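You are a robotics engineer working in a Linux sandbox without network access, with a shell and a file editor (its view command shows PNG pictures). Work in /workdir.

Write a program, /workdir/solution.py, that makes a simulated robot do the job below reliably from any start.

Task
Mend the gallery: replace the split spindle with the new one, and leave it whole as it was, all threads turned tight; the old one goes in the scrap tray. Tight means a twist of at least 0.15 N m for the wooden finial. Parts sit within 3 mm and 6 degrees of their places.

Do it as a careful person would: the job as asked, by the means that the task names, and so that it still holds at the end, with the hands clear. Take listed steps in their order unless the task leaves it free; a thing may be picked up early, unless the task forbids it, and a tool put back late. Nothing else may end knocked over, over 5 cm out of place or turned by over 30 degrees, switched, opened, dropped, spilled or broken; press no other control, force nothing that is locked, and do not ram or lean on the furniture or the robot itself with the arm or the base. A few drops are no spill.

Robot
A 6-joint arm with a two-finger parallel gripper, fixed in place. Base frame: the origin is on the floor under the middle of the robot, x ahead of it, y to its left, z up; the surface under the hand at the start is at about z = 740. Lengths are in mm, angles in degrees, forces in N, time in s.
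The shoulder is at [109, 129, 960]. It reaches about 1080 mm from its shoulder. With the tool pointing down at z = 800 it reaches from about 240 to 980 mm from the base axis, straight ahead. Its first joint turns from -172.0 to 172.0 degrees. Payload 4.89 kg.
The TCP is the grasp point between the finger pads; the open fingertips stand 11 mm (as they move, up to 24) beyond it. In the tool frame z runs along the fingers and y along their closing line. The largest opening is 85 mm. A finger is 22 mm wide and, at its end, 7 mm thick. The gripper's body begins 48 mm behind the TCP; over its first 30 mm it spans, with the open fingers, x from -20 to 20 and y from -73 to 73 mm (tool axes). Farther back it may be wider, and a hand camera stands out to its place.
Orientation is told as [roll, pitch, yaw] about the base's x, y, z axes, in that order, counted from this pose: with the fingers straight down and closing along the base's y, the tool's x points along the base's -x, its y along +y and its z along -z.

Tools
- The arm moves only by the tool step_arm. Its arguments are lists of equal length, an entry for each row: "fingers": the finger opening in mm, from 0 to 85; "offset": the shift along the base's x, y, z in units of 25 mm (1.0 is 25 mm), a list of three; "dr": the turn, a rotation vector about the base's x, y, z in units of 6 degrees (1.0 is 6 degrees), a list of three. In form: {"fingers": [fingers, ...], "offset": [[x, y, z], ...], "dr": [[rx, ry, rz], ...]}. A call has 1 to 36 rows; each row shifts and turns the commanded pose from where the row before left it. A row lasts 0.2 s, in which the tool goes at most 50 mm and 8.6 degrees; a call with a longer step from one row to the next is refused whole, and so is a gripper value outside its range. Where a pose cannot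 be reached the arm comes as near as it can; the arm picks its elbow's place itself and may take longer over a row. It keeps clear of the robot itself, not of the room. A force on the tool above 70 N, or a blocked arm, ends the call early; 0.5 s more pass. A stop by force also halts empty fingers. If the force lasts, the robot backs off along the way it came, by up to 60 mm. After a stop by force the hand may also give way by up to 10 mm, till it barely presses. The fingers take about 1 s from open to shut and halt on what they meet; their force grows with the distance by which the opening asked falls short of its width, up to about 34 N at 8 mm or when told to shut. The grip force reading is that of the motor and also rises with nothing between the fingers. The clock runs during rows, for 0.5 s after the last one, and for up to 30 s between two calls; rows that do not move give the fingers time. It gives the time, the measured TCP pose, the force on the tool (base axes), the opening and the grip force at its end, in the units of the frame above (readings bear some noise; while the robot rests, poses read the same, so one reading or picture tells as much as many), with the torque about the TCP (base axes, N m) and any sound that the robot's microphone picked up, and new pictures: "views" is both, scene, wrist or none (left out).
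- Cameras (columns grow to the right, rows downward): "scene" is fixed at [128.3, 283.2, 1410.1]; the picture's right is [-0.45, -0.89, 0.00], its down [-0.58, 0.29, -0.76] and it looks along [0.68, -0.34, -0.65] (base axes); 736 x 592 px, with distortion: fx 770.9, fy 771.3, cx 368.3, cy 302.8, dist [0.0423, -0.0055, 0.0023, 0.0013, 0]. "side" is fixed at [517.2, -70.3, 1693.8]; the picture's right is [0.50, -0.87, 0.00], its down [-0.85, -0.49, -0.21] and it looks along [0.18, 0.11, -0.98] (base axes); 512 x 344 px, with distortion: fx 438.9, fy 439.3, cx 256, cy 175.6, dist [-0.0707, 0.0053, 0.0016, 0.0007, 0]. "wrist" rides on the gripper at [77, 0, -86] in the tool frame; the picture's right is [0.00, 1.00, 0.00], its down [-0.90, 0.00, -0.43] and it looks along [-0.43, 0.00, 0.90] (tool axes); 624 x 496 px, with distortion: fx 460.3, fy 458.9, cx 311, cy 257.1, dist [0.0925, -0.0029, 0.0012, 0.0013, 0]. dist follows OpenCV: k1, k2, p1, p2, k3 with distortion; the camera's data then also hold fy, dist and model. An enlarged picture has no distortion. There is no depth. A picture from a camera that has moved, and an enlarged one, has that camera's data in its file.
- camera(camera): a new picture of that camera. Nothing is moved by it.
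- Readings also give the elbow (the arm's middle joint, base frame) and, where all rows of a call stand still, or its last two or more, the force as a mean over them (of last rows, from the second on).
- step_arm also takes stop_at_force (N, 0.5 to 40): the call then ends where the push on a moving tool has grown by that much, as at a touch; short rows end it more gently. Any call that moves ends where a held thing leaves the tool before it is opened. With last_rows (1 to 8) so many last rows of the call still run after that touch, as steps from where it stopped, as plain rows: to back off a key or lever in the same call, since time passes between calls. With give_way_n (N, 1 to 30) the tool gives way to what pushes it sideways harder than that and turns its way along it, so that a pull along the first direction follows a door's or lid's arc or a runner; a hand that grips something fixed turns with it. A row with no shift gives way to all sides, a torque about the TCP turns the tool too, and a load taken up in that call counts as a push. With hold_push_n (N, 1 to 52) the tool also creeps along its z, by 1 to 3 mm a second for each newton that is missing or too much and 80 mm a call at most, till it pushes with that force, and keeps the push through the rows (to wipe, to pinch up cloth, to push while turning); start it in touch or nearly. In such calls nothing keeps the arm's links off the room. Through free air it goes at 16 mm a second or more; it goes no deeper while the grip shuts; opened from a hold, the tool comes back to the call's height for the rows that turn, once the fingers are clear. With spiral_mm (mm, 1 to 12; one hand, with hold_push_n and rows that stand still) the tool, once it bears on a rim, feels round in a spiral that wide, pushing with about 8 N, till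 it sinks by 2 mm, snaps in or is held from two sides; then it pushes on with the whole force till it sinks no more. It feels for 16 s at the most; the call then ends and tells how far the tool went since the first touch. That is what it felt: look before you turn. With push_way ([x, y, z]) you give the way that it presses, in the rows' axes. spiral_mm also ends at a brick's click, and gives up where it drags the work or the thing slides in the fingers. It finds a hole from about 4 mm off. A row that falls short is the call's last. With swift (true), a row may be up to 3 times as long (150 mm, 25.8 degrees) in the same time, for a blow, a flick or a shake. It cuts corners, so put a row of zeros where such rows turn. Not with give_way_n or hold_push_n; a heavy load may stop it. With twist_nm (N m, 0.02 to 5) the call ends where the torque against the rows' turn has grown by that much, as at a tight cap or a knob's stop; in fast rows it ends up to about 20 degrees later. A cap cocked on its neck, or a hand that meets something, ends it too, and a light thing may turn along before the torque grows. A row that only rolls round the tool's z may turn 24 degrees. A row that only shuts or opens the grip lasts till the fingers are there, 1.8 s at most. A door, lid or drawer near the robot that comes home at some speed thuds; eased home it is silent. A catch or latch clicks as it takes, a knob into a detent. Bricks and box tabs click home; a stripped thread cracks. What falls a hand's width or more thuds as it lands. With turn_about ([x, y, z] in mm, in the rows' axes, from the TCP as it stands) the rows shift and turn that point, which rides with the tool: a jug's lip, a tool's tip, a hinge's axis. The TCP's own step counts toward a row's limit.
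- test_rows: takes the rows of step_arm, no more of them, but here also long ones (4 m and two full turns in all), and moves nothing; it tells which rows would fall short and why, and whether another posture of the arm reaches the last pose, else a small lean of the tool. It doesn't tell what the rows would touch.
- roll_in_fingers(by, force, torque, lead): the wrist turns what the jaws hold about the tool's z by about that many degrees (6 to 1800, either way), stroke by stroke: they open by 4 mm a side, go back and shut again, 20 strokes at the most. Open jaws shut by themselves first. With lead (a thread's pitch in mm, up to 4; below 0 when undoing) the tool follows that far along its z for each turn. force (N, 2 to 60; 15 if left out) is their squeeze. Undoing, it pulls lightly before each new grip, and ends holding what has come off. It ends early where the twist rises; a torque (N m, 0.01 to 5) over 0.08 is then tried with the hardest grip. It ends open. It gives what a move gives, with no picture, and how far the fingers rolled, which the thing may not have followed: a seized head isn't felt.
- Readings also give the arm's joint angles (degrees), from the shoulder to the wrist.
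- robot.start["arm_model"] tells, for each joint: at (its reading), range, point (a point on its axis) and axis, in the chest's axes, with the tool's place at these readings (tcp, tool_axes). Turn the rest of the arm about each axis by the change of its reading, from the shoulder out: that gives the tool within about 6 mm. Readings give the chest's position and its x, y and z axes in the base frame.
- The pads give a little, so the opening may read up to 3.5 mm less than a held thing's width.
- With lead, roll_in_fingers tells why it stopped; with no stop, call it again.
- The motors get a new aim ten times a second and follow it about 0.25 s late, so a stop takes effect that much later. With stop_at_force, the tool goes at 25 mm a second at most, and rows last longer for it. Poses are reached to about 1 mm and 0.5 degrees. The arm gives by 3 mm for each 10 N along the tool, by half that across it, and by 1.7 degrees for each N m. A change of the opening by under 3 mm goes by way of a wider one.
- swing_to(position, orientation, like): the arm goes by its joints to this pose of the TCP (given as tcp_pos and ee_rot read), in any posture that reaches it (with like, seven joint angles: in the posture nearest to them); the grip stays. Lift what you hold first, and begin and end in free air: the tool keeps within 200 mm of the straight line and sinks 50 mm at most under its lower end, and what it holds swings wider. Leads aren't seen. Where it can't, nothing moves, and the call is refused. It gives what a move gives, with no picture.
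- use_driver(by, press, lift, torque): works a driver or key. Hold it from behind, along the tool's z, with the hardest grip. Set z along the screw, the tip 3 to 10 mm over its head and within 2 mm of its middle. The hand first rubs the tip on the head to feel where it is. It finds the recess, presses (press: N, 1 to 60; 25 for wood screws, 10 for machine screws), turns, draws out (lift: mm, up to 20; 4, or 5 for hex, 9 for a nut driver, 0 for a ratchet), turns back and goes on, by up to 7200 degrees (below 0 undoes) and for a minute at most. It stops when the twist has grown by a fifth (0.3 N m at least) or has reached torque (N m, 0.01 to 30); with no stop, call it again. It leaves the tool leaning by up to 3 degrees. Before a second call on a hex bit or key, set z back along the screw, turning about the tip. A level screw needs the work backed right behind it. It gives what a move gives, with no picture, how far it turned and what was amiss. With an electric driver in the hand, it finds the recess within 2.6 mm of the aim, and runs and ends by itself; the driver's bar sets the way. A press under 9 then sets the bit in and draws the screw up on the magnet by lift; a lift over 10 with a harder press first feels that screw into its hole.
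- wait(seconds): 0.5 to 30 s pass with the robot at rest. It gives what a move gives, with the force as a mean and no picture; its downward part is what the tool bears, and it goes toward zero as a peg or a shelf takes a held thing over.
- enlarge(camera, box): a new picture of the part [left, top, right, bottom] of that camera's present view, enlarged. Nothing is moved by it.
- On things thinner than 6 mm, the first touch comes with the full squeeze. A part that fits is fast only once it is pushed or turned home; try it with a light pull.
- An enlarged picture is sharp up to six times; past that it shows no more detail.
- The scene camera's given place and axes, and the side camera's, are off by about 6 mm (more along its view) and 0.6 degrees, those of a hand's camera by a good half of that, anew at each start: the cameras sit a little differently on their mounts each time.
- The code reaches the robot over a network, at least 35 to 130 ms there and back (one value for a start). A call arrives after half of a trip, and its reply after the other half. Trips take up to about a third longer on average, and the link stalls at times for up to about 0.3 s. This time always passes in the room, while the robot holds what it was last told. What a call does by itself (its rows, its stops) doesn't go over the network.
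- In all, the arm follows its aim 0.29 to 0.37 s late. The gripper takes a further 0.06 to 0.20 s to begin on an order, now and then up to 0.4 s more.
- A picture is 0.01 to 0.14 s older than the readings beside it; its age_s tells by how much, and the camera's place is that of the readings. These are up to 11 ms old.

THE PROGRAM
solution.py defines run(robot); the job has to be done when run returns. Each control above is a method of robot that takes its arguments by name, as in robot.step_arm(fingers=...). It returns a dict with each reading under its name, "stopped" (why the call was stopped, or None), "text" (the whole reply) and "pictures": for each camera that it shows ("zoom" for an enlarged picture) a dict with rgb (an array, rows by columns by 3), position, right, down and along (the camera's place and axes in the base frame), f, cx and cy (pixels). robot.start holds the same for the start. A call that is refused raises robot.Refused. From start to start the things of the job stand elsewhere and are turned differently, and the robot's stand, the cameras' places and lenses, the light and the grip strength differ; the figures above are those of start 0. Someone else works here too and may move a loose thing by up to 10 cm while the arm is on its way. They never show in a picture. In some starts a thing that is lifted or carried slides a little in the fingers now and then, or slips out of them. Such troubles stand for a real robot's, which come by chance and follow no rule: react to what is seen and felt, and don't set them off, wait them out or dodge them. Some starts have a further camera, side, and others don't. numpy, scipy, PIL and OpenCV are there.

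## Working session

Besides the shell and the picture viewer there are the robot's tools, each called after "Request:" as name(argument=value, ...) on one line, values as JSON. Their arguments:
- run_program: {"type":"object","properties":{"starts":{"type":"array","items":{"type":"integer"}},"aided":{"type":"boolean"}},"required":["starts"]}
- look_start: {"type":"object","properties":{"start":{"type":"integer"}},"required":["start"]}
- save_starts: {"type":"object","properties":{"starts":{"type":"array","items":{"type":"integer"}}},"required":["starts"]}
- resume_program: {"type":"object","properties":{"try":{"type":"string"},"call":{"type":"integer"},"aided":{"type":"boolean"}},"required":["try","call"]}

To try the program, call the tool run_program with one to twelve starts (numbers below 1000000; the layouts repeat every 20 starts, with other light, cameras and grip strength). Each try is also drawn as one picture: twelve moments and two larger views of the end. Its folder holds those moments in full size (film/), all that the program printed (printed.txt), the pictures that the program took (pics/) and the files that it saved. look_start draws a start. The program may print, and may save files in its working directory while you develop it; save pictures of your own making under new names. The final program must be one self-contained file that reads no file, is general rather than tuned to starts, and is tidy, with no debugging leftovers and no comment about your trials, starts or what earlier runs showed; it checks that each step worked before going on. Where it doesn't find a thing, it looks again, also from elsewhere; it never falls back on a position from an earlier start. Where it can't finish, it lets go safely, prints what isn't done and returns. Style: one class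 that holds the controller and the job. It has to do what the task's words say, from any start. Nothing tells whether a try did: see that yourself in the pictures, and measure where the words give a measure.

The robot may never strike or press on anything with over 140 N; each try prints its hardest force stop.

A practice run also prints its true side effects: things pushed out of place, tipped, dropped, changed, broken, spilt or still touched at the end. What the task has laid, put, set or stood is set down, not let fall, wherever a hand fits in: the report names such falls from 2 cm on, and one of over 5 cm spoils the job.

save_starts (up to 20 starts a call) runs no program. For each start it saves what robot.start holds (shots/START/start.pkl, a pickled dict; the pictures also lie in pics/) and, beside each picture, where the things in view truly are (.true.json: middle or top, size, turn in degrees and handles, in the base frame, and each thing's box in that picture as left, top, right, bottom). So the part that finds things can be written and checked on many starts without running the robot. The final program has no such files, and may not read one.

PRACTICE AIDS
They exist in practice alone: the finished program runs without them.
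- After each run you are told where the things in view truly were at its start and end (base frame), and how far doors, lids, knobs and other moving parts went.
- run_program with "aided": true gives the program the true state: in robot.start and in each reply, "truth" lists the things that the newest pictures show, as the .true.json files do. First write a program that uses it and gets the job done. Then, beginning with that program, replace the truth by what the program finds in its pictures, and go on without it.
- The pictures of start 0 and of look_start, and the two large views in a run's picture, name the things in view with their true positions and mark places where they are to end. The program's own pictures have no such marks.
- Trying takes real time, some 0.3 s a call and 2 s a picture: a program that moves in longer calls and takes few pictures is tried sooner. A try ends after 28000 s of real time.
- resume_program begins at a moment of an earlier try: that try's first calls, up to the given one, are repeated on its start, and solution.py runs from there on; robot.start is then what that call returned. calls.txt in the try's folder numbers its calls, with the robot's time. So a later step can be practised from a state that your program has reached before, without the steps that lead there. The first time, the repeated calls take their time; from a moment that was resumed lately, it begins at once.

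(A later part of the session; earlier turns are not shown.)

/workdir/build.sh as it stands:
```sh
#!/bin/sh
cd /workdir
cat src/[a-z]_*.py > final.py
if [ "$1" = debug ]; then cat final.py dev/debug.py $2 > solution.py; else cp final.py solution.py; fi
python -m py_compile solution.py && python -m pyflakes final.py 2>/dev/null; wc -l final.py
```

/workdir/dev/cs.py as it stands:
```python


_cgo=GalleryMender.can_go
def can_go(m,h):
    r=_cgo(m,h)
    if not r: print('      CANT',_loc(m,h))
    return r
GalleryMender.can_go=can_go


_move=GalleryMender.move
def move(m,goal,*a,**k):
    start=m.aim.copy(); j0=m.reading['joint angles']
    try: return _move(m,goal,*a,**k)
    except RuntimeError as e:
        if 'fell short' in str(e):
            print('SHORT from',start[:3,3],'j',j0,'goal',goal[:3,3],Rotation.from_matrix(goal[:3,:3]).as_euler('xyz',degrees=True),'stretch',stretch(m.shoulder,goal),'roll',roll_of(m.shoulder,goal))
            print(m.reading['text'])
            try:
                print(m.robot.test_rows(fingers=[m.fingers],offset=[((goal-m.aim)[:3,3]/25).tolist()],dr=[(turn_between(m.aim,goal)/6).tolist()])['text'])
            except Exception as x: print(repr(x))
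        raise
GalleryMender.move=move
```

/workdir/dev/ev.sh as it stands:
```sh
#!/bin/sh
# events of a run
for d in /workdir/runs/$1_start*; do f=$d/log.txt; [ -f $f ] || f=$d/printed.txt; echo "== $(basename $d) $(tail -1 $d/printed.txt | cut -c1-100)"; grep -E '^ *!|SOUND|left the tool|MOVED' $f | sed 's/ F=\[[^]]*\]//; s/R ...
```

Request:
run_program(starts=[860,861,862,863,864,865,866,867,868,872,875,876])

```text
start 860: the program ran to its end; ended at 946 s after 587 calls; force stops 0; side effects: none; picture: runs/058_start860/film.png
truly, at the start (base frame, mm): spindle middle [639.0, 146.0, 803.0], turned -45.0 degrees; spindle middle [491.0, 124.0, 794.0], turned -45.0 degrees; spindle middle [689.0, 95.0, 803.0], turned -45.0 degrees; spindle middle [715.0, 70.0, 803.0], turned -45.0 degrees; spindle middle [740.0, 45.0, 803.0], turned -45.0 degrees; gallery hand rail middle [689.0, 95.0, 848.0], turned -45.0 degrees; wooden finial middle [612.0, 173.0, 875.0], turned -45.0 degrees; wooden finial middle [767.0, 18.0, 875.0], turned -45.0 degrees; split spindle middle [664.0, 121.0, 803.0], turned -45.0 degrees; scrap tray top [810.0, -124.0, 744.0], turned -45.0 degrees
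truly, at the end (base frame, mm): spindle middle [639.0, 146.0, 803.0], turned -45.0 degrees; spindle middle [664.0, 121.0, 803.0], turned -46.0 degrees; spindle middle [689.0, 95.0, 803.0], turned -45.0 degrees; spindle middle [715.0, 70.0, 803.0], turned -45.0 degrees; spindle middle [740.0, 45.0, 803.0], turned -45.0 degrees; gallery hand rail middle [689.0, 95.0, 848.0], turned -45.0 degrees; wooden finial middle [612.0, 173.0, 875.0], turned 121.0 degrees; wooden finial middle [767.0, 18.0, 875.0], turned 84.0 degrees; split spindle middle [809.0, -127.0, 751.0], turned 131.0 degrees; scrap tray top [810.0, -124.0, 744.0], turned -45.0 degrees; scrap tray middle [810.0, -124.0, 753.0], turned -45.0 degrees; gallery leaflet middle [908.0, 177.0, 873.0], turned -61.0 degrees
The gallery is mended.

start 861: the program ran to its end; ended at 900 s after 587 calls; force stops 0; side effects: none; picture: runs/058_start861/film.png
truly, at the start (base frame, mm): spindle middle [198.0, 655.0, 803.0], turned 0.0 degrees; spindle middle [110.0, 535.0, 794.0], turned 0.0 degrees; spindle middle [270.0, 655.0, 803.0], turned 0.0 degrees; spindle middle [306.0, 655.0, 803.0], turned 0.0 degrees; spindle middle [342.0, 655.0, 803.0], turned 0.0 degrees; gallery hand rail middle [270.0, 655.0, 848.0], turned 0.0 degrees; wooden finial middle [160.0, 655.0, 875.0], turned 0.0 degrees; wooden finial middle [380.0, 655.0, 875.0], turned 0.0 degrees; split spindle middle [234.0, 655.0, 803.0], turned 0.0 degrees; scrap tray top [420.0, 569.0, 744.0], turned -86.0 degrees
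truly, at the end (base frame, mm): spindle middle [198.0, 655.0, 803.0], turned 0.0 degrees; spindle middle [234.0, 655.0, 803.0], turned 2.0 degrees; spindle middle [270.0, 655.0, 803.0], turned 0.0 degrees; spindle middle [306.0, 655.0, 803.0], turned 0.0 degrees; spindle middle [342.0, 655.0, 803.0], turned 0.0 degrees; gallery hand rail middle [270.0, 655.0, 848.0], turned 0.0 degrees; wooden finial middle [160.0, 655.0, 875.0], turned -9.0 degrees; wooden finial middle [380.0, 655.0, 875.0], turned 152.0 degrees; split spindle middle [419.0, 570.0, 751.0], turned -77.0 degrees; scrap tray top [420.0, 569.0, 744.0], turned -86.0 degrees; scrap tray middle [420.0, 569.0, 753.0], turned -86.0 degrees; gallery leaflet middle [437.0, 867.0, 873.0], turned -14.0 degrees
The gallery is mended.

start 862: the program ran to its end; ended at 833 s after 545 calls; force stops 0; side effects: none; picture: runs/058_start862/film.png
truly, at the start (base frame, mm): spindle middle [298.0, 605.0, 803.0], turned 0.0 degrees; spindle middle [210.0, 485.0, 794.0], turned 0.0 degrees; spindle middle [370.0, 605.0, 803.0], turned 0.0 degrees; spindle middle [406.0, 605.0, 803.0], turned 0.0 degrees; spindle middle [442.0, 605.0, 803.0], turned 0.0 degrees; gallery hand rail middle [370.0, 605.0, 848.0], turned 0.0 degrees; wooden finial middle [260.0, 605.0, 875.0], turned 0.0 degrees; wooden finial middle [480.0, 605.0, 875.0], turned 0.0 degrees; split spindle middle [334.0, 605.0, 803.0], turned 0.0 degrees; scrap tray top [291.0, 471.0, 744.0], turned 5.0 degrees
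truly, at the end (base frame, mm): spindle middle [298.0, 605.0, 803.0], turned 0.0 degrees; spindle middle [334.0, 605.0, 803.0], turned 0.0 degrees; spindle middle [370.0, 605.0, 803.0], turned 0.0 degrees; spindle middle [406.0, 605.0, 803.0], turned 0.0 degrees; spindle middle [442.0, 605.0, 803.0], turned 0.0 degrees; gallery hand rail middle [371.0, 605.0, 848.0], turned 0.0 degrees; wooden finial middle [260.0, 605.0, 875.0], turned -140.0 degrees; wooden finial middle [480.0, 605.0, 875.0], turned 147.0 degrees; split spindle middle [290.0, 469.0, 751.0], turned 154.0 degrees; scrap tray top [291.0, 471.0, 744.0], turned 5.0 degrees; scrap tray middle [291.0, 471.0, 753.0], turned 5.0 degrees
The gallery is mended.

start 863: the program ran to its end; ended at 826 s after 484 calls; force stops 0; side effects: none; picture: runs/058_start863/film.png
truly, at the start (base frame, mm): spindle middle [639.0, 76.0, 803.0], turned -45.0 degrees; spindle middle [491.0, 53.0, 794.0], turned -45.0 degrees; spindle middle [689.0, 25.0, 803.0], turned -45.0 degrees; spindle middle [715.0, -1.0, 803.0], turned -45.0 degrees; spindle middle [740.0, -26.0, 803.0], turned -45.0 degrees; gallery hand rail middle [689.0, 25.0, 848.0], turned -45.0 degrees; wooden finial middle [612.0, 103.0, 875.0], turned -45.0 degrees; wooden finial middle [767.0, -53.0, 875.0], turned -45.0 degrees; split spindle middle [664.0, 50.0, 803.0], turned -45.0 degrees; scrap tray top [827.0, -129.0, 744.0], turned 129.0 degrees
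truly, at the end (base frame, mm): spindle middle [639.0, 76.0, 803.0], turned -45.0 degrees; spindle middle [664.0, 50.0, 803.0], turned -45.0 degrees; spindle middle [689.0, 25.0, 803.0], turned -45.0 degrees; spindle middle [715.0, -1.0, 803.0], turned -45.0 degrees; spindle middle [740.0, -26.0, 803.0], turned -45.0 degrees; gallery hand rail middle [689.0, 25.0, 848.0], turned -45.0 degrees; wooden finial middle [612.0, 103.0, 875.0], turned 2.0 degrees; wooden finial middle [767.0, -53.0, 875.0], turned 110.0 degrees; split spindle middle [828.0, -132.0, 751.0], turned 122.0 degrees; scrap tray top [827.0, -129.0, 744.0], turned 129.0 degrees; scrap tray middle [827.0, -129.0, 753.0], turned 129.0 degrees; gallery leaflet middle [898.0, 103.0, 873.0], turned -40.0 degrees
The gallery is mended.

start 864: the program ran to its end; ended at 795 s after 488 calls; force stops 0; side effects: none; picture: runs/058_start864/film.png
truly, at the start (base frame, mm): spindle middle [348.0, 505.0, 803.0], turned 0.0 degrees; spindle middle [260.0, 385.0, 794.0], turned 0.0 degrees; spindle middle [420.0, 505.0, 803.0], turned 0.0 degrees; spindle middle [456.0, 505.0, 803.0], turned 0.0 degrees; spindle middle [492.0, 505.0, 803.0], turned 0.0 degrees; gallery hand rail middle [420.0, 505.0, 848.0], turned 0.0 degrees; wooden finial middle [310.0, 505.0, 875.0], turned 0.0 degrees; wooden finial middle [530.0, 505.0, 875.0], turned 0.0 degrees; split spindle middle [384.0, 505.0, 803.0], turned 0.0 degrees; scrap tray top [660.0, 435.0, 744.0], turned 0.0 degrees
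truly, at the end (base frame, mm): spindle middle [348.0, 505.0, 803.0], turned 0.0 degrees; spindle middle [384.0, 505.0, 803.0], turned 0.0 degrees; spindle middle [420.0, 505.0, 803.0], turned 0.0 degrees; spindle middle [456.0, 505.0, 803.0], turned 0.0 degrees; spindle middle [492.0, 505.0, 803.0], turned 0.0 degrees; gallery hand rail middle [420.0, 504.0, 848.0], turned 0.0 degrees; wooden finial middle [310.0, 505.0, 875.0], turned 153.0 degrees; wooden finial middle [530.0, 505.0, 875.0], turned 155.0 degrees; split spindle middle [659.0, 431.0, 751.0], turned 3.0 degrees; scrap tray top [660.0, 435.0, 744.0], turned 0.0 degrees; scrap tray middle [660.0, 435.0, 753.0], turned 0.0 degrees
The gallery is mended.

start 865: the program ran to its end; ended at 836 s after 520 calls; force stops 0; side effects: none; picture: runs/058_start865/film.png
truly, at the start (base frame, mm): spindle middle [298.0, 705.0, 803.0], turned 0.0 degrees; spindle middle [210.0, 585.0, 794.0], turned 0.0 degrees; spindle middle [370.0, 705.0, 803.0], turned 0.0 degrees; spindle middle [406.0, 705.0, 803.0], turned 0.0 degrees; spindle middle [442.0, 705.0, 803.0], turned 0.0 degrees; gallery hand rail middle [370.0, 705.0, 848.0], turned 0.0 degrees; wooden finial middle [260.0, 705.0, 875.0], turned 0.0 degrees; wooden finial middle [480.0, 705.0, 875.0], turned 0.0 degrees; split spindle middle [334.0, 705.0, 803.0], turned 0.0 degrees; scrap tray top [610.0, 635.0, 744.0], turned 0.0 degrees
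truly, at the end (base frame, mm): spindle middle [298.0, 705.0, 803.0], turned 0.0 degrees; spindle middle [334.0, 705.0, 803.0], turned 0.0 degrees; spindle middle [370.0, 705.0, 803.0], turned 0.0 degrees; spindle middle [406.0, 705.0, 803.0], turned 0.0 degrees; spindle middle [442.0, 705.0, 803.0], turned 0.0 degrees; gallery hand rail middle [370.0, 705.0, 848.0], turned 0.0 degrees; wooden finial middle [260.0, 705.0, 875.0], turned 157.0 degrees; wooden finial middle [480.0, 705.0, 875.0], turned 146.0 degrees; split spindle middle [609.0, 633.0, 751.0], turned 8.0 degrees; scrap tray top [610.0, 635.0, 744.0], turned 0.0 degrees; scrap tray middle [610.0, 635.0, 753.0], turned 0.0 degrees
The gallery is mended.

start 866: the program ran to its end; ended at 823 s after 486 calls; force stops 0; side effects: none; picture: runs/058_start866/film.png
truly, at the start (base frame, mm): spindle middle [398.0, 705.0, 803.0], turned 0.0 degrees; spindle middle [310.0, 585.0, 794.0], turned 0.0 degrees; spindle middle [470.0, 705.0, 803.0], turned 0.0 degrees; spindle middle [506.0, 705.0, 803.0], turned 0.0 degrees; spindle middle [542.0, 705.0, 803.0], turned 0.0 degrees; gallery hand rail middle [470.0, 705.0, 848.0], turned 0.0 degrees; wooden finial middle [360.0, 705.0, 875.0], turned 0.0 degrees; wooden finial middle [580.0, 705.0, 875.0], turned 0.0 degrees; split spindle middle [434.0, 705.0, 803.0], turned 0.0 degrees; scrap tray top [710.0, 635.0, 744.0], turned 0.0 degrees
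truly, at the end (base frame, mm): spindle middle [398.0, 705.0, 803.0], turned 0.0 degrees; spindle middle [434.0, 705.0, 803.0], turned 0.0 degrees; spindle middle [470.0, 705.0, 803.0], turned 0.0 degrees; spindle middle [506.0, 705.0, 803.0], turned 0.0 degrees; spindle middle [542.0, 705.0, 803.0], turned 0.0 degrees; gallery hand rail middle [471.0, 705.0, 848.0], turned 0.0 degrees; wooden finial middle [360.0, 705.0, 875.0], turned 152.0 degrees; wooden finial middle [580.0, 705.0, 875.0], turned 148.0 degrees; split spindle middle [711.0, 634.0, 751.0], turned 174.0 degrees; scrap tray top [710.0, 635.0, 744.0], turned 0.0 degrees; scrap tray middle [710.0, 635.0, 753.0], turned 0.0 degrees
The gallery is mended.

start 867: the program ran to its end; ended at 804 s after 487 calls; force stops 0; side effects: none; picture: runs/058_start867/film.png
truly, at the start (base frame, mm): spindle middle [655.0, -248.0, 803.0], turned -90.0 degrees; spindle middle [535.0, -160.0, 794.0], turned -90.0 degrees; spindle middle [655.0, -320.0, 803.0], turned -90.0 degrees; spindle middle [655.0, -356.0, 803.0], turned -90.0 degrees; spindle middle [655.0, -392.0, 803.0], turned -90.0 degrees; gallery hand rail middle [655.0, -320.0, 848.0], turned -90.0 degrees; wooden finial middle [655.0, -210.0, 875.0], turned -90.0 degrees; wooden finial middle [655.0, -430.0, 875.0], turned -90.0 degrees; split spindle middle [655.0, -284.0, 803.0], turned -90.0 degrees; scrap tray top [585.0, -560.0, 744.0], turned -90.0 degrees; scrap tray middle [585.0, -560.0, 753.0], turned -90.0 degrees
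truly, at the end (base frame, mm): spindle middle [655.0, -248.0, 803.0], turned -90.0 degrees; spindle middle [655.0, -284.0, 803.0], turned -90.0 degrees; spindle middle [655.0, -320.0, 803.0], turned -90.0 degrees; spindle middle [655.0, -356.0, 803.0], turned -90.0 degrees; spindle middle [655.0, -392.0, 803.0], turned -90.0 degrees; gallery hand rail middle [655.0, -320.0, 848.0], turned -90.0 degrees; wooden finial middle [655.0, -210.0, 875.0], turned 64.0 degrees; wooden finial middle [655.0, -430.0, 875.0], turned 62.0 degrees; split spindle middle [583.0, -560.0, 751.0], turned -71.0 degrees; scrap tray top [585.0, -560.0, 744.0], turned -90.0 degrees; gallery leaflet middle [838.0, -347.0, 873.0], turned -80.0 degrees; scrap tray middle [585.0, -560.0, 753.0], turned -90.0 degrees
The gallery is mended.

start 868: the program ran to its end; ended at 840 s after 513 calls; force stops 0; side effects: none; picture: runs/058_start868/film.png
truly, at the start (base frame, mm): spindle middle [709.0, 217.0, 803.0], turned -45.0 degrees; spindle middle [562.0, 194.0, 794.0], turned -45.0 degrees; spindle middle [760.0, 166.0, 803.0], turned -45.0 degrees; spindle middle [786.0, 141.0, 803.0], turned -45.0 degrees; spindle middle [811.0, 115.0, 803.0], turned -45.0 degrees; gallery hand rail middle [760.0, 166.0, 848.0], turned -45.0 degrees; wooden finial middle [682.0, 244.0, 875.0], turned -45.0 degrees; wooden finial middle [838.0, 88.0, 875.0], turned -45.0 degrees; split spindle middle [735.0, 192.0, 803.0], turned -45.0 degrees; scrap tray top [880.0, -53.0, 744.0], turned -45.0 degrees
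truly, at the end (base frame, mm): spindle middle [709.0, 217.0, 803.0], turned -45.0 degrees; spindle middle [734.0, 192.0, 803.0], turned -45.0 degrees; spindle middle [760.0, 166.0, 803.0], turned -45.0 degrees; spindle middle [785.0, 141.0, 803.0], turned -45.0 degrees; spindle middle [811.0, 115.0, 803.0], turned -45.0 degrees; gallery hand rail middle [759.0, 166.0, 848.0], turned -45.0 degrees; wooden finial middle [682.0, 244.0, 875.0], turned 101.0 degrees; wooden finial middle [838.0, 88.0, 875.0], turned 111.0 degrees; split spindle middle [879.0, -54.0, 751.0], turned -39.0 degrees; scrap tray top [881.0, -53.0, 744.0], turned -45.0 degrees; scrap tray middle [881.0, -53.0, 753.0], turned -45.0 degrees; gallery leaflet middle [979.0, 281.0, 873.0], turned -28.0 degrees
The gallery is mended.

start 872: the program ran to its end; ended at 817 s after 494 calls; force stops 0; side effects: none; picture: runs/058_start872/film.png
truly, at the start (base frame, mm): spindle middle [505.0, -348.0, 803.0], turned -90.0 degrees; spindle middle [385.0, -260.0, 794.0], turned -90.0 degrees; spindle middle [505.0, -420.0, 803.0], turned -90.0 degrees; spindle middle [505.0, -456.0, 803.0], turned -90.0 degrees; spindle middle [505.0, -492.0, 803.0], turned -90.0 degrees; gallery hand rail middle [505.0, -420.0, 848.0], turned -90.0 degrees; wooden finial middle [505.0, -310.0, 875.0], turned -90.0 degrees; wooden finial middle [505.0, -530.0, 875.0], turned -90.0 degrees; split spindle middle [505.0, -384.0, 803.0], turned -90.0 degrees; scrap tray top [393.0, -477.0, 744.0], turned -14.0 degrees; scrap tray middle [393.0, -477.0, 753.0], turned -14.0 degrees
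truly, at the end (base frame, mm): spindle middle [505.0, -348.0, 803.0], turned -90.0 degrees; spindle middle [505.0, -384.0, 803.0], turned -90.0 degrees; spindle middle [505.0, -420.0, 803.0], turned -90.0 degrees; spindle middle [505.0, -456.0, 803.0], turned -90.0 degrees; spindle middle [505.0, -492.0, 803.0], turned -90.0 degrees; gallery hand rail middle [506.0, -420.0, 848.0], turned -90.0 degrees; wooden finial middle [505.0, -310.0, 875.0], turned 51.0 degrees; wooden finial middle [505.0, -530.0, 875.0], turned 60.0 degrees; split spindle middle [394.0, -480.0, 751.0], turned 162.0 degrees; scrap tray top [393.0, -477.0, 744.0], turned -14.0 degrees; scrap tray middle [393.0, -477.0, 753.0], turned -14.0 degrees; gallery leaflet middle [726.0, -543.0, 873.0], turned -94.0 degrees
The gallery is mended.

start 875: the program ran to its end; ended at 976 s after 592 calls; force stops 0; side effects: none; picture: runs/058_start875/film.png
truly, at the start (base frame, mm): spindle middle [358.0, -639.0, 803.0], turned -135.0 degrees; spindle middle [336.0, -492.0, 794.0], turned -135.0 degrees; spindle middle [307.0, -689.0, 803.0], turned -135.0 degrees; spindle middle [282.0, -715.0, 803.0], turned -135.0 degrees; spindle middle [257.0, -740.0, 803.0], turned -135.0 degrees; gallery hand rail middle [307.0, -689.0, 848.0], turned -135.0 degrees; wooden finial middle [385.0, -612.0, 875.0], turned -135.0 degrees; wooden finial middle [230.0, -767.0, 875.0], turned -135.0 degrees; split spindle middle [333.0, -664.0, 803.0], turned -135.0 degrees; scrap tray top [88.0, -810.0, 744.0], turned -135.0 degrees
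truly, at the end (base frame, mm): spindle middle [358.0, -639.0, 803.0], turned -135.0 degrees; spindle middle [333.0, -664.0, 803.0], turned -135.0 degrees; spindle middle [307.0, -689.0, 803.0], turned -135.0 degrees; spindle middle [282.0, -715.0, 803.0], turned -135.0 degrees; spindle middle [257.0, -740.0, 803.0], turned -135.0 degrees; gallery hand rail middle [308.0, -689.0, 848.0], turned -135.0 degrees; wooden finial middle [385.0, -612.0, 875.0], turned 19.0 degrees; wooden finial middle [230.0, -767.0, 875.0], turned 5.0 degrees; split spindle middle [85.0, -810.0, 751.0], turned -10.0 degrees; scrap tray top [88.0, -810.0, 744.0], turned -135.0 degrees; scrap tray middle [88.0, -810.0, 753.0], turned -135.0 degrees; gallery leaflet middle [430.0, -865.0, 873.0], turned -123.0 degrees
The gallery is mended.

start 876: the program ran to its end; ended at 814 s after 495 calls; force stops 0; side effects: none; picture: runs/058_start876/film.png
truly, at the start (base frame, mm): spindle middle [605.0, -198.0, 803.0], turned -90.0 degrees; spindle middle [485.0, -110.0, 794.0], turned -90.0 degrees; spindle middle [605.0, -270.0, 803.0], turned -90.0 degrees; spindle middle [605.0, -306.0, 803.0], turned -90.0 degrees; spindle middle [605.0, -342.0, 803.0], turned -90.0 degrees; gallery hand rail middle [605.0, -270.0, 848.0], turned -90.0 degrees; wooden finial middle [605.0, -160.0, 875.0], turned -90.0 degrees; wooden finial middle [605.0, -380.0, 875.0], turned -90.0 degrees; split spindle middle [605.0, -234.0, 803.0], turned -90.0 degrees; scrap tray top [509.0, -409.0, 744.0], turned 3.0 degrees; scrap tray middle [509.0, -409.0, 753.0], turned 3.0 degrees
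truly, at the end (base frame, mm): spindle middle [605.0, -198.0, 803.0], turned -90.0 degrees; spindle middle [605.0, -234.0, 803.0], turned -90.0 degrees; spindle middle [605.0, -270.0, 803.0], turned -90.0 degrees; spindle middle [605.0, -306.0, 803.0], turned -90.0 degrees; spindle middle [605.0, -342.0, 803.0], turned -90.0 degrees; gallery hand rail middle [605.0, -270.0, 848.0], turned -90.0 degrees; wooden finial middle [605.0, -160.0, 875.0], turned 10.0 degrees; wooden finial middle [605.0, -380.0, 875.0], turned 53.0 degrees; split spindle middle [501.0, -407.0, 751.0], turned 4.0 degrees; scrap tray top [509.0, -409.0, 744.0], turned 3.0 degrees; scrap tray middle [509.0, -409.0, 753.0], turned 3.0 degrees; gallery leaflet middle [838.0, -395.0, 873.0], turned -97.0 degrees
The gallery is mended.
```

```bash
cd /workdir; dev/ev.sh 058; grep -c CANT runs/058*/log.txt; grep -c SHORT runs/058*/log.txt
```

```text
== 058_start860 The gallery is mended.
 !pick['left finial', '', '', 13.0] t=493.1 call=341 hand=[ -81.2 -138.9   74. ] y90.1 t0.2 o=36.4 ('the left finial has been moved')
!screw_on['left finial'] t=493.1 call=341 hand=[ -81.2 -138.9   74. ] y90.1 t0.2 o=36.4 ('the left finial has been moved')
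== 058_start861 The gallery is mended.
== 058_start862 The gallery is mended.
 !pick['left finial', '', '', 13.0] t=465.8 call=333 hand=[  12.8 -139.3   76. ] y89.9 t0.2 o=36.3 ('the left finial has been moved')
!screw_on['left finial'] t=465.8 call=333 hand=[  12.8 -139.3   76. ] y89.9 t0.2 o=36.3 ('the left finial has been moved')
== 058_start863 The gallery is mended.
== 058_start864 The gallery is mended.
== 058_start865 The gallery is mended.
 !pick['right finial', '', '', 13.0] t=657.6 call=422 hand=[ 111.1 -138.    71.4] y90.1 t0.2 o=36.7 ('the right finial has been moved')
!screw_on['right finial'] t=657.6 call=422 hand=[ 111.1 -138.    71.4] y90.1 t0.2 o=36.7 ('the right finial has been moved')
== 058_start866 The gallery is mended.
== 058_start867 The gallery is mended.
== 058_start868 The gallery is mended.
 !pick['left finial', '', '', 13.0] t=493.1 call=341 hand=[ -81.  -139.2   75.5] y90.0 t0.1 o=36.7 ('the left finial has been moved')
!screw_on['left finial'] t=493.1 call=341 hand=[ -81.  -139.2   75.5] y90.0 t0.1 o=36.7 ('the left finial has been moved')
== 058_start872 The gallery is mended.
== 058_start875 The gallery is mended.
!park['hand rail'] t=336.3 call=203 hand=[-14.  -89.7  64. ] y-0.1 t0.1 o=0.0 ('the hand rail slipped from the fingers')
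 !pick['right finial', '', '', 13.0] t=736.2 call=458 hand=[ 110.7 -138.4   73.8] y89.8 t0.1 o=36.9 ('the right finial has been moved')
!screw_on['right finial'] t=736.2 call=458 hand=[ 110.7 -138.4   73.8] y89.8 t0.1 o=36.9 ('the right finial has been moved')
 !start_thread['right finial'] t=776.3 call=491 hand=[109.5  -1.1 173.8] y-145.5 t0.2 o=23.1 ('the right finial has shifted in the fingers')
!screw_on['right finial'] t=776.3 call=491 hand=[109.5  -1.1 173.8] y-145.5 t0.2 o=23.1 ('the right finial has shifted in the fingers')
== 058_start876 The gallery is mended.
runs/058_start860/log.txt:0
runs/058_start861/log.txt:0
runs/058_start862/log.txt:0
runs/058_start863/log.txt:0
runs/058_start864/log.txt:0
runs/058_start865/log.txt:0
runs/058_start866/log.txt:0
runs/058_start867/log.txt:0
runs/058_start868/log.txt:0
runs/058_start872/log.txt:0
runs/058_start875/log.txt:0
runs/058_start876/log.txt:0
runs/058_start860/log.txt:0
runs/058_start861/log.txt:0
runs/058_start862/log.txt:0
runs/058_start863/log.txt:0
runs/058_start864/log.txt:0
runs/058_start865/log.txt:0
runs/058_start866/log.txt:0
runs/058_start867/log.txt:0
runs/058_start868/log.txt:0
runs/058_start872/log.txt:0
runs/058_start875/log.txt:0
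runs/058_start876/log.txt:0
```

```bash
cd /workdir; cp -r src dev/src_058; grep -vE 'fit share|roll |hole|comes_free' runs/058_start861/log.txt | cut -c1-150 | grep -E 'measure|locate|make_room|draw' | head -20; (cat dev/cs.py dev/inject.py; echo "WHICH=set(_rng.sample(sorted(BUDGET),3))") > dev/ci.py; ./build.sh debug dev/ci.py
```

```text
  measure['new spindle', '', ''] t=45.5 call=30 hand=[-164.  -185.9  199.1] y89.9 t0.2 o=85.0 F=[-0.2 -0.2  0.4] r=True pose=[-160.3 -119.9    8.4] y-
 locate['new spindle', ''] t=45.5 call=30 hand=[-164.  -185.9  199.1] y89.9 t0.2 o=85.0 F=[-0.2 -0.2  0.4] r= pose=[-160.3 -119.9    8.4] y-29.5 t0.0 
  measure['split spindle', '', ''] t=384.9 call=261 hand=[ 151.3 -155.9  204.2] y90.3 t0.2 o=85.1 F=[ 0.5 -0.8 -0.1] r=True pose=[194.1 -82.6  11.8] y
 locate['split spindle'] t=384.9 call=261 hand=[ 151.3 -155.9  204.2] y90.3 t0.2 o=85.1 F=[ 0.5 -0.8 -0.1] r= pose=[194.1 -82.6  11.8] y22.2 t90.9 loo
  measure['new spindle', '', ''] t=397.5 call=278 hand=[-159.6 -189.   200.6] y90.2 t0.3 o=85.1 F=[-0.6  0.3  0.2] r=True pose=[-160.1 -119.6    8.2] 
 locate['new spindle'] t=397.5 call=278 hand=[-159.6 -189.   200.6] y90.2 t0.3 o=85.1 F=[-0.6  0.3  0.2] r= pose=[-160.1 -119.6    8.2] y-27.8 t0.0 lo
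  measure['hand rail', '', ''] t=458.2 call=318 hand=[  10.5 -210.5  199.8] y90.2 t0.3 o=85.3 F=[-0.5  0.9 -0.3] r=True pose=[  10.6 -140.9    0.3] y-
 locate['hand rail'] t=458.2 call=318 hand=[  10.5 -210.5  199.8] y90.2 t0.3 o=85.3 F=[-0.5  0.9 -0.3] r= pose=[  10.6 -140.9    0.3] y-20.4 t0.0 loos
  measure['left finial', '', ''] t=504.9 call=357 hand=[-101.6 -228.1  198.9] y90.0 t0.2 o=85.2 F=[-0.5  0.7 -0.4] r=True pose=[-100.3 -160.1    0.6] 
 locate['left finial'] t=504.9 call=357 hand=[-101.6 -228.1  198.9] y90.0 t0.2 o=85.2 F=[-0.5  0.7 -0.4] r= pose=[-100.3 -160.1    0.6] y108.8 t0.0 lo
  measure['left finial', '', ''] t=541.0 call=394 hand=[ -90.7 -202.2  197.6] y90.1 t0.2 o=85.4 F=[-1.1  0.1  0.2] r=True pose=[ -90.6 -130.3    0.6] 
 locate['left finial'] t=541.0 call=394 hand=[ -90.7 -202.2  197.6] y90.1 t0.2 o=85.4 F=[-1.1  0.1  0.2] r= pose=[ -90.6 -130.3    0.6] y44.2 t0.0 loo
  measure['left finial', '', ''] t=577.3 call=430 hand=[ -90.4 -197.6  199. ] y89.8 t0.2 o=84.8 F=[ 0.5  0.5 -0.4] r=True pose=[ -91.  -130.     0.5] 
 locate['left finial'] t=577.3 call=430 hand=[ -90.4 -197.6  199. ] y89.8 t0.2 o=84.8 F=[ 0.5  0.5 -0.4] r= pose=[ -91.  -130.     0.5] y110.0 t0.0 lo
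      STOP step_arm stopped in row 5: it sank and bears again, or is held from two sides; the commanded pose is now the measured one
      STOP step_arm stopped in row 10: the torque grew by the amount asked; the commanded pose is now the measured one
  measure['right finial', '', ''] t=736.6 call=507 hand=[ 170.2 -230.1  201.3] y90.2 t0.1 o=85.2 F=[ 0.2 -0.5 -0.5] r=True pose=[ 169.2 -157.5   -1. ]
 locate['right finial'] t=736.6 call=507 hand=[ 170.2 -230.1  201.3] y90.2 t0.1 o=85.2 F=[ 0.2 -0.5 -0.5] r= pose=[ 169.2 -157.5   -1. ] y90.1 t0.0 lo
      STOP step_arm stopped in row 5: it sank and bears again, or is held from two sides; the commanded pose is now the measured one
      STOP step_arm stopped in row 10: the torque grew by the amount asked; the commanded pose is now the measured one
1615 final.py
```

Request:
run_program(starts=[895,915,935,887,892,881,891,886,888,883])

```text
start 895: the program ran to its end; ended at 938 s after 628 calls; force stops 0; side effects: none; picture: runs/059_start895/film.png
truly, at the start (base frame, mm): spindle middle [359.0, -639.0, 803.0], turned -135.0 degrees; spindle middle [336.0, -491.0, 794.0], turned -135.0 degrees; spindle middle [308.0, -689.0, 803.0], turned -135.0 degrees; spindle middle [282.0, -715.0, 803.0], turned -135.0 degrees; spindle middle [257.0, -740.0, 803.0], turned -135.0 degrees; gallery hand rail middle [308.0, -689.0, 848.0], turned -135.0 degrees; wooden finial middle [385.0, -612.0, 875.0], turned -135.0 degrees; wooden finial middle [230.0, -767.0, 875.0], turned -135.0 degrees; split spindle middle [333.0, -664.0, 803.0], turned -135.0 degrees; scrap tray top [88.0, -810.0, 744.0], turned -135.0 degrees; scrap tray middle [88.0, -810.0, 753.0], turned -135.0 degrees
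truly, at the end (base frame, mm): spindle middle [359.0, -638.0, 803.0], turned -135.0 degrees; spindle middle [333.0, -664.0, 803.0], turned -135.0 degrees; spindle middle [308.0, -689.0, 803.0], turned -135.0 degrees; spindle middle [282.0, -715.0, 803.0], turned -135.0 degrees; spindle middle [257.0, -740.0, 803.0], turned -135.0 degrees; gallery hand rail middle [308.0, -689.0, 848.0], turned -135.0 degrees; wooden finial middle [385.0, -612.0, 875.0], turned 35.0 degrees; wooden finial middle [230.0, -767.0, 875.0], turned 3.0 degrees; split spindle middle [86.0, -808.0, 751.0], turned 48.0 degrees; scrap tray top [88.0, -810.0, 744.0], turned -135.0 degrees; scrap tray middle [88.0, -810.0, 753.0], turned -135.0 degrees; gallery leaflet middle [430.0, -865.0, 873.0], turned -123.0 degrees
The gallery is mended.

start 915: the program ran to its end; ended at 1061 s after 703 calls; force stops 0; side effects: none; picture: runs/059_start915/film.png
truly, at the start (base frame, mm): spindle middle [359.0, -639.0, 803.0], turned -135.0 degrees; spindle middle [336.0, -491.0, 794.0], turned -135.0 degrees; spindle middle [308.0, -689.0, 803.0], turned -135.0 degrees; spindle middle [282.0, -715.0, 803.0], turned -135.0 degrees; spindle middle [257.0, -740.0, 803.0], turned -135.0 degrees; gallery hand rail middle [308.0, -689.0, 848.0], turned -135.0 degrees; wooden finial middle [385.0, -612.0, 875.0], turned -135.0 degrees; wooden finial middle [230.0, -767.0, 875.0], turned -135.0 degrees; split spindle middle [333.0, -664.0, 803.0], turned -135.0 degrees; scrap tray top [88.0, -810.0, 744.0], turned -135.0 degrees
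truly, at the end (base frame, mm): spindle middle [359.0, -639.0, 803.0], turned -135.0 degrees; spindle middle [333.0, -664.0, 803.0], turned -135.0 degrees; spindle middle [308.0, -689.0, 803.0], turned -135.0 degrees; spindle middle [282.0, -715.0, 803.0], turned -135.0 degrees; spindle middle [257.0, -740.0, 803.0], turned -135.0 degrees; gallery hand rail middle [308.0, -689.0, 848.0], turned -135.0 degrees; wooden finial middle [385.0, -612.0, 875.0], turned 13.0 degrees; wooden finial middle [230.0, -767.0, 875.0], turned 35.0 degrees; split spindle middle [87.0, -808.0, 751.0], turned 42.0 degrees; scrap tray top [88.0, -810.0, 744.0], turned -135.0 degrees; scrap tray middle [88.0, -810.0, 753.0], turned -135.0 degrees; gallery leaflet middle [430.0, -865.0, 873.0], turned -123.0 degrees
The gallery is mended.

start 935: the program ran to its end; ended at 949 s after 669 calls; force stops 0; side effects: none; picture: runs/059_start935/film.png
truly, at the start (base frame, mm): spindle middle [359.0, -639.0, 803.0], turned -135.0 degrees; spindle middle [336.0, -491.0, 794.0], turned -135.0 degrees; spindle middle [308.0, -689.0, 803.0], turned -135.0 degrees; spindle middle [282.0, -715.0, 803.0], turned -135.0 degrees; spindle middle [257.0, -740.0, 803.0], turned -135.0 degrees; gallery hand rail middle [308.0, -689.0, 848.0], turned -135.0 degrees; wooden finial middle [385.0, -612.0, 875.0], turned -135.0 degrees; wooden finial middle [230.0, -767.0, 875.0], turned -135.0 degrees; split spindle middle [333.0, -664.0, 803.0], turned -135.0 degrees; scrap tray top [88.0, -810.0, 744.0], turned -135.0 degrees
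truly, at the end (base frame, mm): spindle middle [358.0, -639.0, 803.0], turned -135.0 degrees; spindle middle [333.0, -664.0, 803.0], turned -135.0 degrees; spindle middle [308.0, -690.0, 803.0], turned -136.0 degrees; spindle middle [282.0, -715.0, 803.0], turned -135.0 degrees; spindle middle [257.0, -740.0, 803.0], turned -135.0 degrees; gallery hand rail middle [307.0, -690.0, 848.0], turned -135.0 degrees; wooden finial middle [385.0, -612.0, 875.0], turned 114.0 degrees; wooden finial middle [230.0, -767.0, 875.0], turned 4.0 degrees; split spindle middle [88.0, -809.0, 751.0], turned -135.0 degrees; scrap tray top [88.0, -810.0, 744.0], turned -135.0 degrees; scrap tray middle [88.0, -810.0, 753.0], turned -135.0 degrees; gallery leaflet middle [431.0, -865.0, 873.0], turned -123.0 degrees
The gallery is mended.

start 887: the program ran to its end; ended at 1110 s after 756 calls; force stops 0; side effects: none; picture: runs/059_start887/film.png
truly, at the start (base frame, mm): spindle middle [655.0, -248.0, 803.0], turned -90.0 degrees; spindle middle [535.0, -160.0, 794.0], turned -90.0 degrees; spindle middle [655.0, -320.0, 803.0], turned -90.0 degrees; spindle middle [655.0, -356.0, 803.0], turned -90.0 degrees; spindle middle [655.0, -392.0, 803.0], turned -90.0 degrees; gallery hand rail middle [655.0, -320.0, 848.0], turned -90.0 degrees; wooden finial middle [655.0, -210.0, 875.0], turned -90.0 degrees; wooden finial middle [655.0, -430.0, 875.0], turned -90.0 degrees; split spindle middle [655.0, -284.0, 803.0], turned -90.0 degrees; scrap tray top [585.0, -560.0, 744.0], turned -90.0 degrees
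truly, at the end (base frame, mm): spindle middle [655.0, -248.0, 803.0], turned -90.0 degrees; spindle middle [655.0, -284.0, 803.0], turned -88.0 degrees; spindle middle [655.0, -320.0, 803.0], turned -90.0 degrees; spindle middle [655.0, -356.0, 803.0], turned -90.0 degrees; spindle middle [655.0, -392.0, 803.0], turned -90.0 degrees; gallery hand rail middle [655.0, -320.0, 848.0], turned -90.0 degrees; wooden finial middle [655.0, -210.0, 875.0], turned 6.0 degrees; wooden finial middle [655.0, -430.0, 875.0], turned 53.0 degrees; split spindle middle [584.0, -559.0, 751.0], turned -83.0 degrees; scrap tray top [585.0, -560.0, 744.0], turned -90.0 degrees; gallery leaflet middle [838.0, -348.0, 873.0], turned -80.0 degrees; scrap tray middle [585.0, -560.0, 753.0], turned -90.0 degrees
The gallery is mended.

start 892: the program ran to its end; ended at 914 s after 608 calls; force stops 0; side effects: none; picture: runs/059_start892/film.png
truly, at the start (base frame, mm): spindle middle [505.0, -348.0, 803.0], turned -90.0 degrees; spindle middle [385.0, -260.0, 794.0], turned -90.0 degrees; spindle middle [505.0, -420.0, 803.0], turned -90.0 degrees; spindle middle [505.0, -456.0, 803.0], turned -90.0 degrees; spindle middle [505.0, -492.0, 803.0], turned -90.0 degrees; gallery hand rail middle [505.0, -420.0, 848.0], turned -90.0 degrees; wooden finial middle [505.0, -310.0, 875.0], turned -90.0 degrees; wooden finial middle [505.0, -530.0, 875.0], turned -90.0 degrees; split spindle middle [505.0, -384.0, 803.0], turned -90.0 degrees; scrap tray top [393.0, -477.0, 744.0], turned -14.0 degrees; scrap tray middle [393.0, -477.0, 753.0], turned -14.0 degrees
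truly, at the end (base frame, mm): spindle middle [505.0, -348.0, 803.0], turned -90.0 degrees; spindle middle [505.0, -384.0, 803.0], turned -90.0 degrees; spindle middle [505.0, -420.0, 803.0], turned -90.0 degrees; spindle middle [505.0, -456.0, 803.0], turned -90.0 degrees; spindle middle [505.0, -492.0, 803.0], turned -90.0 degrees; gallery hand rail middle [505.0, -419.0, 848.0], turned -90.0 degrees; wooden finial middle [505.0, -310.0, 875.0], turned 50.0 degrees; wooden finial middle [505.0, -530.0, 875.0], turned 150.0 degrees; split spindle middle [392.0, -478.0, 751.0], turned -11.0 degrees; scrap tray top [393.0, -477.0, 744.0], turned -14.0 degrees; scrap tray middle [393.0, -477.0, 753.0], turned -14.0 degrees; gallery leaflet middle [726.0, -543.0, 873.0], turned -94.0 degrees
The gallery is mended.

start 881: the program ran to its end; ended at 967 s after 675 calls; force stops 0; side effects: none; picture: runs/059_start881/film.png
truly, at the start (base frame, mm): spindle middle [198.0, 655.0, 803.0], turned 0.0 degrees; spindle middle [110.0, 535.0, 794.0], turned 0.0 degrees; spindle middle [270.0, 655.0, 803.0], turned 0.0 degrees; spindle middle [306.0, 655.0, 803.0], turned 0.0 degrees; spindle middle [342.0, 655.0, 803.0], turned 0.0 degrees; gallery hand rail middle [270.0, 655.0, 848.0], turned 0.0 degrees; wooden finial middle [160.0, 655.0, 875.0], turned 0.0 degrees; wooden finial middle [380.0, 655.0, 875.0], turned 0.0 degrees; split spindle middle [234.0, 655.0, 803.0], turned 0.0 degrees; scrap tray top [420.0, 569.0, 744.0], turned -86.0 degrees
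truly, at the end (base frame, mm): spindle middle [198.0, 655.0, 803.0], turned 0.0 degrees; spindle middle [234.0, 655.0, 803.0], turned 0.0 degrees; spindle middle [270.0, 655.0, 803.0], turned 0.0 degrees; spindle middle [306.0, 655.0, 803.0], turned 0.0 degrees; spindle middle [342.0, 655.0, 803.0], turned 0.0 degrees; gallery hand rail middle [271.0, 655.0, 848.0], turned 0.0 degrees; wooden finial middle [160.0, 655.0, 875.0], turned -135.0 degrees; wooden finial middle [380.0, 655.0, 875.0], turned 149.0 degrees; split spindle middle [419.0, 571.0, 751.0], turned -82.0 degrees; scrap tray top [420.0, 569.0, 744.0], turned -86.0 degrees; scrap tray middle [420.0, 569.0, 753.0], turned -86.0 degrees; gallery leaflet middle [437.0, 867.0, 873.0], turned -14.0 degrees
The gallery is mended.

start 891: the program ran to its end; ended at 1084 s after 743 calls; force stops 0; side effects: none; picture: runs/059_start891/film.png
truly, at the start (base frame, mm): spindle middle [248.0, 555.0, 803.0], turned 0.0 degrees; spindle middle [160.0, 435.0, 794.0], turned 0.0 degrees; spindle middle [320.0, 555.0, 803.0], turned 0.0 degrees; spindle middle [356.0, 555.0, 803.0], turned 0.0 degrees; spindle middle [392.0, 555.0, 803.0], turned 0.0 degrees; gallery hand rail middle [320.0, 555.0, 848.0], turned 0.0 degrees; wooden finial middle [210.0, 555.0, 875.0], turned 0.0 degrees; wooden finial middle [430.0, 555.0, 875.0], turned 0.0 degrees; split spindle middle [284.0, 555.0, 803.0], turned 0.0 degrees; scrap tray top [560.0, 485.0, 744.0], turned 0.0 degrees
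truly, at the end (base frame, mm): spindle middle [249.0, 555.0, 803.0], turned 11.0 degrees; spindle middle [284.0, 555.0, 803.0], turned 165.0 degrees; spindle middle [320.0, 555.0, 803.0], turned 0.0 degrees; spindle middle [356.0, 555.0, 803.0], turned 0.0 degrees; spindle middle [392.0, 555.0, 803.0], turned 0.0 degrees; gallery hand rail middle [320.0, 555.0, 848.0], turned 0.0 degrees; wooden finial middle [210.0, 555.0, 875.0], turned 156.0 degrees; wooden finial middle [430.0, 555.0, 875.0], turned 111.0 degrees; split spindle middle [559.0, 482.0, 751.0], turned 168.0 degrees; scrap tray top [560.0, 486.0, 744.0], turned 0.0 degrees; scrap tray middle [560.0, 486.0, 753.0], turned 0.0 degrees
The gallery is mended.

start 886: the program ran to its end; ended at 1237 s after 855 calls; force stops 0; side effects: none; picture: runs/059_start886/film.png
truly, at the start (base frame, mm): spindle middle [398.0, 705.0, 803.0], turned 0.0 degrees; spindle middle [310.0, 585.0, 794.0], turned 0.0 degrees; spindle middle [470.0, 705.0, 803.0], turned 0.0 degrees; spindle middle [506.0, 705.0, 803.0], turned 0.0 degrees; spindle middle [542.0, 705.0, 803.0], turned 0.0 degrees; gallery hand rail middle [470.0, 705.0, 848.0], turned 0.0 degrees; wooden finial middle [360.0, 705.0, 875.0], turned 0.0 degrees; wooden finial middle [580.0, 705.0, 875.0], turned 0.0 degrees; split spindle middle [434.0, 705.0, 803.0], turned 0.0 degrees; scrap tray top [710.0, 635.0, 744.0], turned 0.0 degrees
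truly, at the end (base frame, mm): spindle middle [398.0, 705.0, 803.0], turned 0.0 degrees; spindle middle [434.0, 705.0, 803.0], turned 0.0 degrees; spindle middle [470.0, 705.0, 803.0], turned 0.0 degrees; spindle middle [506.0, 705.0, 803.0], turned 0.0 degrees; spindle middle [542.0, 705.0, 803.0], turned 0.0 degrees; gallery hand rail middle [470.0, 704.0, 848.0], turned 0.0 degrees; wooden finial middle [360.0, 705.0, 875.0], turned -67.0 degrees; wooden finial middle [580.0, 705.0, 875.0], turned -3.0 degrees; split spindle middle [711.0, 633.0, 751.0], turned 159.0 degrees; scrap tray top [711.0, 635.0, 744.0], turned 0.0 degrees; scrap tray middle [711.0, 635.0, 753.0], turned 0.0 degrees
The gallery is mended.

start 888: the program ran to its end; ended at 1229 s after 880 calls; force stops 0; side effects: none; picture: runs/059_start888/film.png
truly, at the start (base frame, mm): spindle middle [709.0, 217.0, 803.0], turned -45.0 degrees; spindle middle [562.0, 194.0, 794.0], turned -45.0 degrees; spindle middle [760.0, 166.0, 803.0], turned -45.0 degrees; spindle middle [786.0, 141.0, 803.0], turned -45.0 degrees; spindle middle [811.0, 115.0, 803.0], turned -45.0 degrees; gallery hand rail middle [760.0, 166.0, 848.0], turned -45.0 degrees; wooden finial middle [682.0, 244.0, 875.0], turned -45.0 degrees; wooden finial middle [838.0, 88.0, 875.0], turned -45.0 degrees; split spindle middle [735.0, 192.0, 803.0], turned -45.0 degrees; scrap tray top [880.0, -53.0, 744.0], turned -45.0 degrees
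truly, at the end (base frame, mm): spindle middle [709.0, 217.0, 803.0], turned -45.0 degrees; spindle middle [735.0, 192.0, 803.0], turned -45.0 degrees; spindle middle [760.0, 166.0, 803.0], turned -45.0 degrees; spindle middle [786.0, 141.0, 803.0], turned -45.0 degrees; spindle middle [811.0, 115.0, 803.0], turned -45.0 degrees; gallery hand rail middle [760.0, 166.0, 848.0], turned -45.0 degrees; wooden finial middle [838.0, 88.0, 875.0], turned 178.0 degrees; wooden finial middle [682.0, 244.0, 875.0], turned 42.0 degrees; split spindle middle [882.0, -56.0, 751.0], turned 133.0 degrees; scrap tray top [880.0, -53.0, 744.0], turned -45.0 degrees; scrap tray middle [880.0, -53.0, 753.0], turned -45.0 degrees; gallery leaflet middle [979.0, 281.0, 873.0], turned -28.0 degrees
The gallery is mended.

start 883: the program ran to its end; ended at 980 s after 682 calls; force stops 0; side effects: none; picture: runs/059_start883/film.png
truly, at the start (base frame, mm): spindle middle [639.0, 76.0, 803.0], turned -45.0 degrees; spindle middle [491.0, 53.0, 794.0], turned -45.0 degrees; spindle middle [689.0, 25.0, 803.0], turned -45.0 degrees; spindle middle [715.0, -1.0, 803.0], turned -45.0 degrees; spindle middle [740.0, -26.0, 803.0], turned -45.0 degrees; gallery hand rail middle [689.0, 25.0, 848.0], turned -45.0 degrees; wooden finial middle [612.0, 103.0, 875.0], turned -45.0 degrees; wooden finial middle [767.0, -53.0, 875.0], turned -45.0 degrees; split spindle middle [664.0, 50.0, 803.0], turned -45.0 degrees; scrap tray top [827.0, -129.0, 744.0], turned 129.0 degrees
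truly, at the end (base frame, mm): spindle middle [639.0, 76.0, 803.0], turned -45.0 degrees; spindle middle [664.0, 50.0, 803.0], turned 16.0 degrees; spindle middle [689.0, 25.0, 803.0], turned -45.0 degrees; spindle middle [715.0, -1.0, 803.0], turned -45.0 degrees; spindle middle [740.0, -26.0, 803.0], turned -45.0 degrees; gallery hand rail middle [689.0, 24.0, 848.0], turned -45.0 degrees; wooden finial middle [612.0, 103.0, 875.0], turned -58.0 degrees; wooden finial middle [767.0, -53.0, 875.0], turned 109.0 degrees; split spindle middle [824.0, -131.0, 751.0], turned 21.0 degrees; scrap tray top [827.0, -129.0, 744.0], turned 129.0 degrees; scrap tray middle [827.0, -129.0, 753.0], turned 129.0 degrees; gallery leaflet middle [898.0, 103.0, 873.0], turned -40.0 degrees
The gallery is mended.
```

```bash
cd /workdir; ./build.sh; for d in runs/059*; do echo "== $d $(tail -1 $d/printed.txt | cut -c1-150) CANT=$(grep -c CANT $d/log.txt) SHORT=$(grep -c SHORT $d/log.txt)"; grep -E 'Trying|LANDED|FAILED' $d/log.txt | grep -v 'slipped from' | cut -c1-170 | head -14; done
```

```text
1615 final.py
== runs/059_start881 The gallery is mended. CANT=0 SHORT=0
LANDED left finial calls 115-129 truth [] found loose mid [-109.  -52.   21.] t0
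LANDED hand rail calls 439-453 truth [] found loose mid [   7. -129.    7.] t0
LANDED right finial calls 584-598 truth [] found loose mid [ 169. -158.   20.] t0
== runs/059_start883 The gallery is mended. CANT=0 SHORT=0
LANDED left finial calls 108-118 truth [] found loose mid [-110.  -52.   14.] t128
LANDED new spindle calls 403-417 truth [] found loose mid [-160. -120.   54.] t0
LANDED hand rail calls 476-490 truth [] found loose mid [  18. -110.    7.] t0
== runs/059_start886 The gallery is mended. CANT=0 SHORT=0
LANDED left finial calls 110-120 truth [] found loose mid [-110.    1.  142.] t0
LANDED right finial calls 223-253 truth [] found loose mid [  26. -191.   12.] t91
LANDED right finial calls 323-337 truth [] found loose mid [ 105. -172.   12.] t90
LANDED right finial calls 364-378 truth [] found loose mid [ 156. -179.   12.] t90
LANDED right finial calls 694-708 truth [] found loose mid [ 134. -110.   13.] t90
== runs/059_start887 The gallery is mended. CANT=0 SHORT=0
LANDED left finial calls 107-121 truth [] found loose mid [-104.  -69.   12.] t90
LANDED hand rail calls 337-351 truth [] found loose mid [ 14. -94.   7.] t180
LANDED hand rail calls 550-564 truth [] found loose mid [ 12. -82.  16.] t0
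== runs/059_start888 The gallery is mended. CANT=0 SHORT=0
LANDED left finial calls 106-120 truth [] found loose mid [-121.  -90.   12.] t90
LANDED hand rail calls 336-350 truth [] found loose mid [ -10. -118.    5.] t180
Trying to put the hand rail back: the hand rail has been moved
LANDED hand rail calls 599-613 truth [] found loose mid [  46. -103.    7.] t0
LANDED right finial calls 787-801 truth [] found loose mid [ -42. -124.   21.] t0
== runs/059_start891 The gallery is mended. CANT=0 SHORT=1
LANDED new spindle calls 275-289 truth [] found loose mid [-102.  -48.    5.] t91
LANDED hand rail calls 482-496 truth [] found loose mid [  -1. -181.    4.] t0
Trying to put the hand rail back: a move fell short: stopped in row 5: the force on the tool changed by as much as was asked; the commanded pose now lies on the row's lin
LANDED right finial calls 652-666 truth [] found loose mid [ 108. -136.   21.] t0
== runs/059_start892 The gallery is mended. CANT=0 SHORT=0
LANDED hand rail calls 207-217 truth [] found loose mid [  1.  -0. 108.] t0
LANDED split spindle calls 266-276 truth [] found loose mid [-36.  -0.  63.] t0
Trying to lay the split spindle in the tray: the split spindle has been moved
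LANDED split spindle calls 287-297 truth [] found loose mid [-36.  -1.  63.] t0
LANDED right finial calls 515-529 truth [] found loose mid [ 179. -131.   22.] t0
== runs/059_start895 The gallery is mended. CANT=0 SHORT=0
LANDED split spindle calls 229-239 truth [] found loose mid [ -2. -65.   9.] t91
LANDED hand rail calls 391-405 truth [] found loose mid [  -2. -181.    7.] t0
LANDED left finial calls 463-477 truth [] found loose mid [-16. -82.  21.] t0
== runs/059_start915 The gallery is mended. CANT=4 SHORT=0
LANDED right finial calls 181-195 truth [] found loose mid [109. -69.  21.] t0
Trying to take off the right finial: the right finial has been moved
LANDED right finial calls 206-220 truth [] found loose mid [ 62. -92.  21.] t0
LANDED split spindle calls 293-307 truth [] found loose mid [-42.  74.   7.] t91
Trying to lay the split spindle in the tray: the tray's floor is not where it was seen
Trying to lay the split spindle in the tray: the tray's floor is not where it was seen
Trying to lay the split spindle in the tray: the tray's floor is not where it was seen
Trying to lay the split spindle in the tray: the tray's floor is not where it was seen
STEP lay the split spindle in the tray FAILED
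LANDED hand rail calls 454-464 truth [] found loose mid [   2. -100.    8.] t0
== runs/059_start935 The gallery is mended. CANT=0 SHORT=0
LANDED left finial calls 110-124 truth [] found loose mid [-96. -67.  21.] t0
Trying to take off the left finial: the left finial has been moved
LANDED left finial calls 180-194 truth [] found loose mid [   9. -140.   21.] t0
LANDED split spindle calls 344-358 truth [] found loose mid [-62.  53.  21.] t113
LANDED right finial calls 577-591 truth [] found loose mid [ 111. -139.   21.] t0
```

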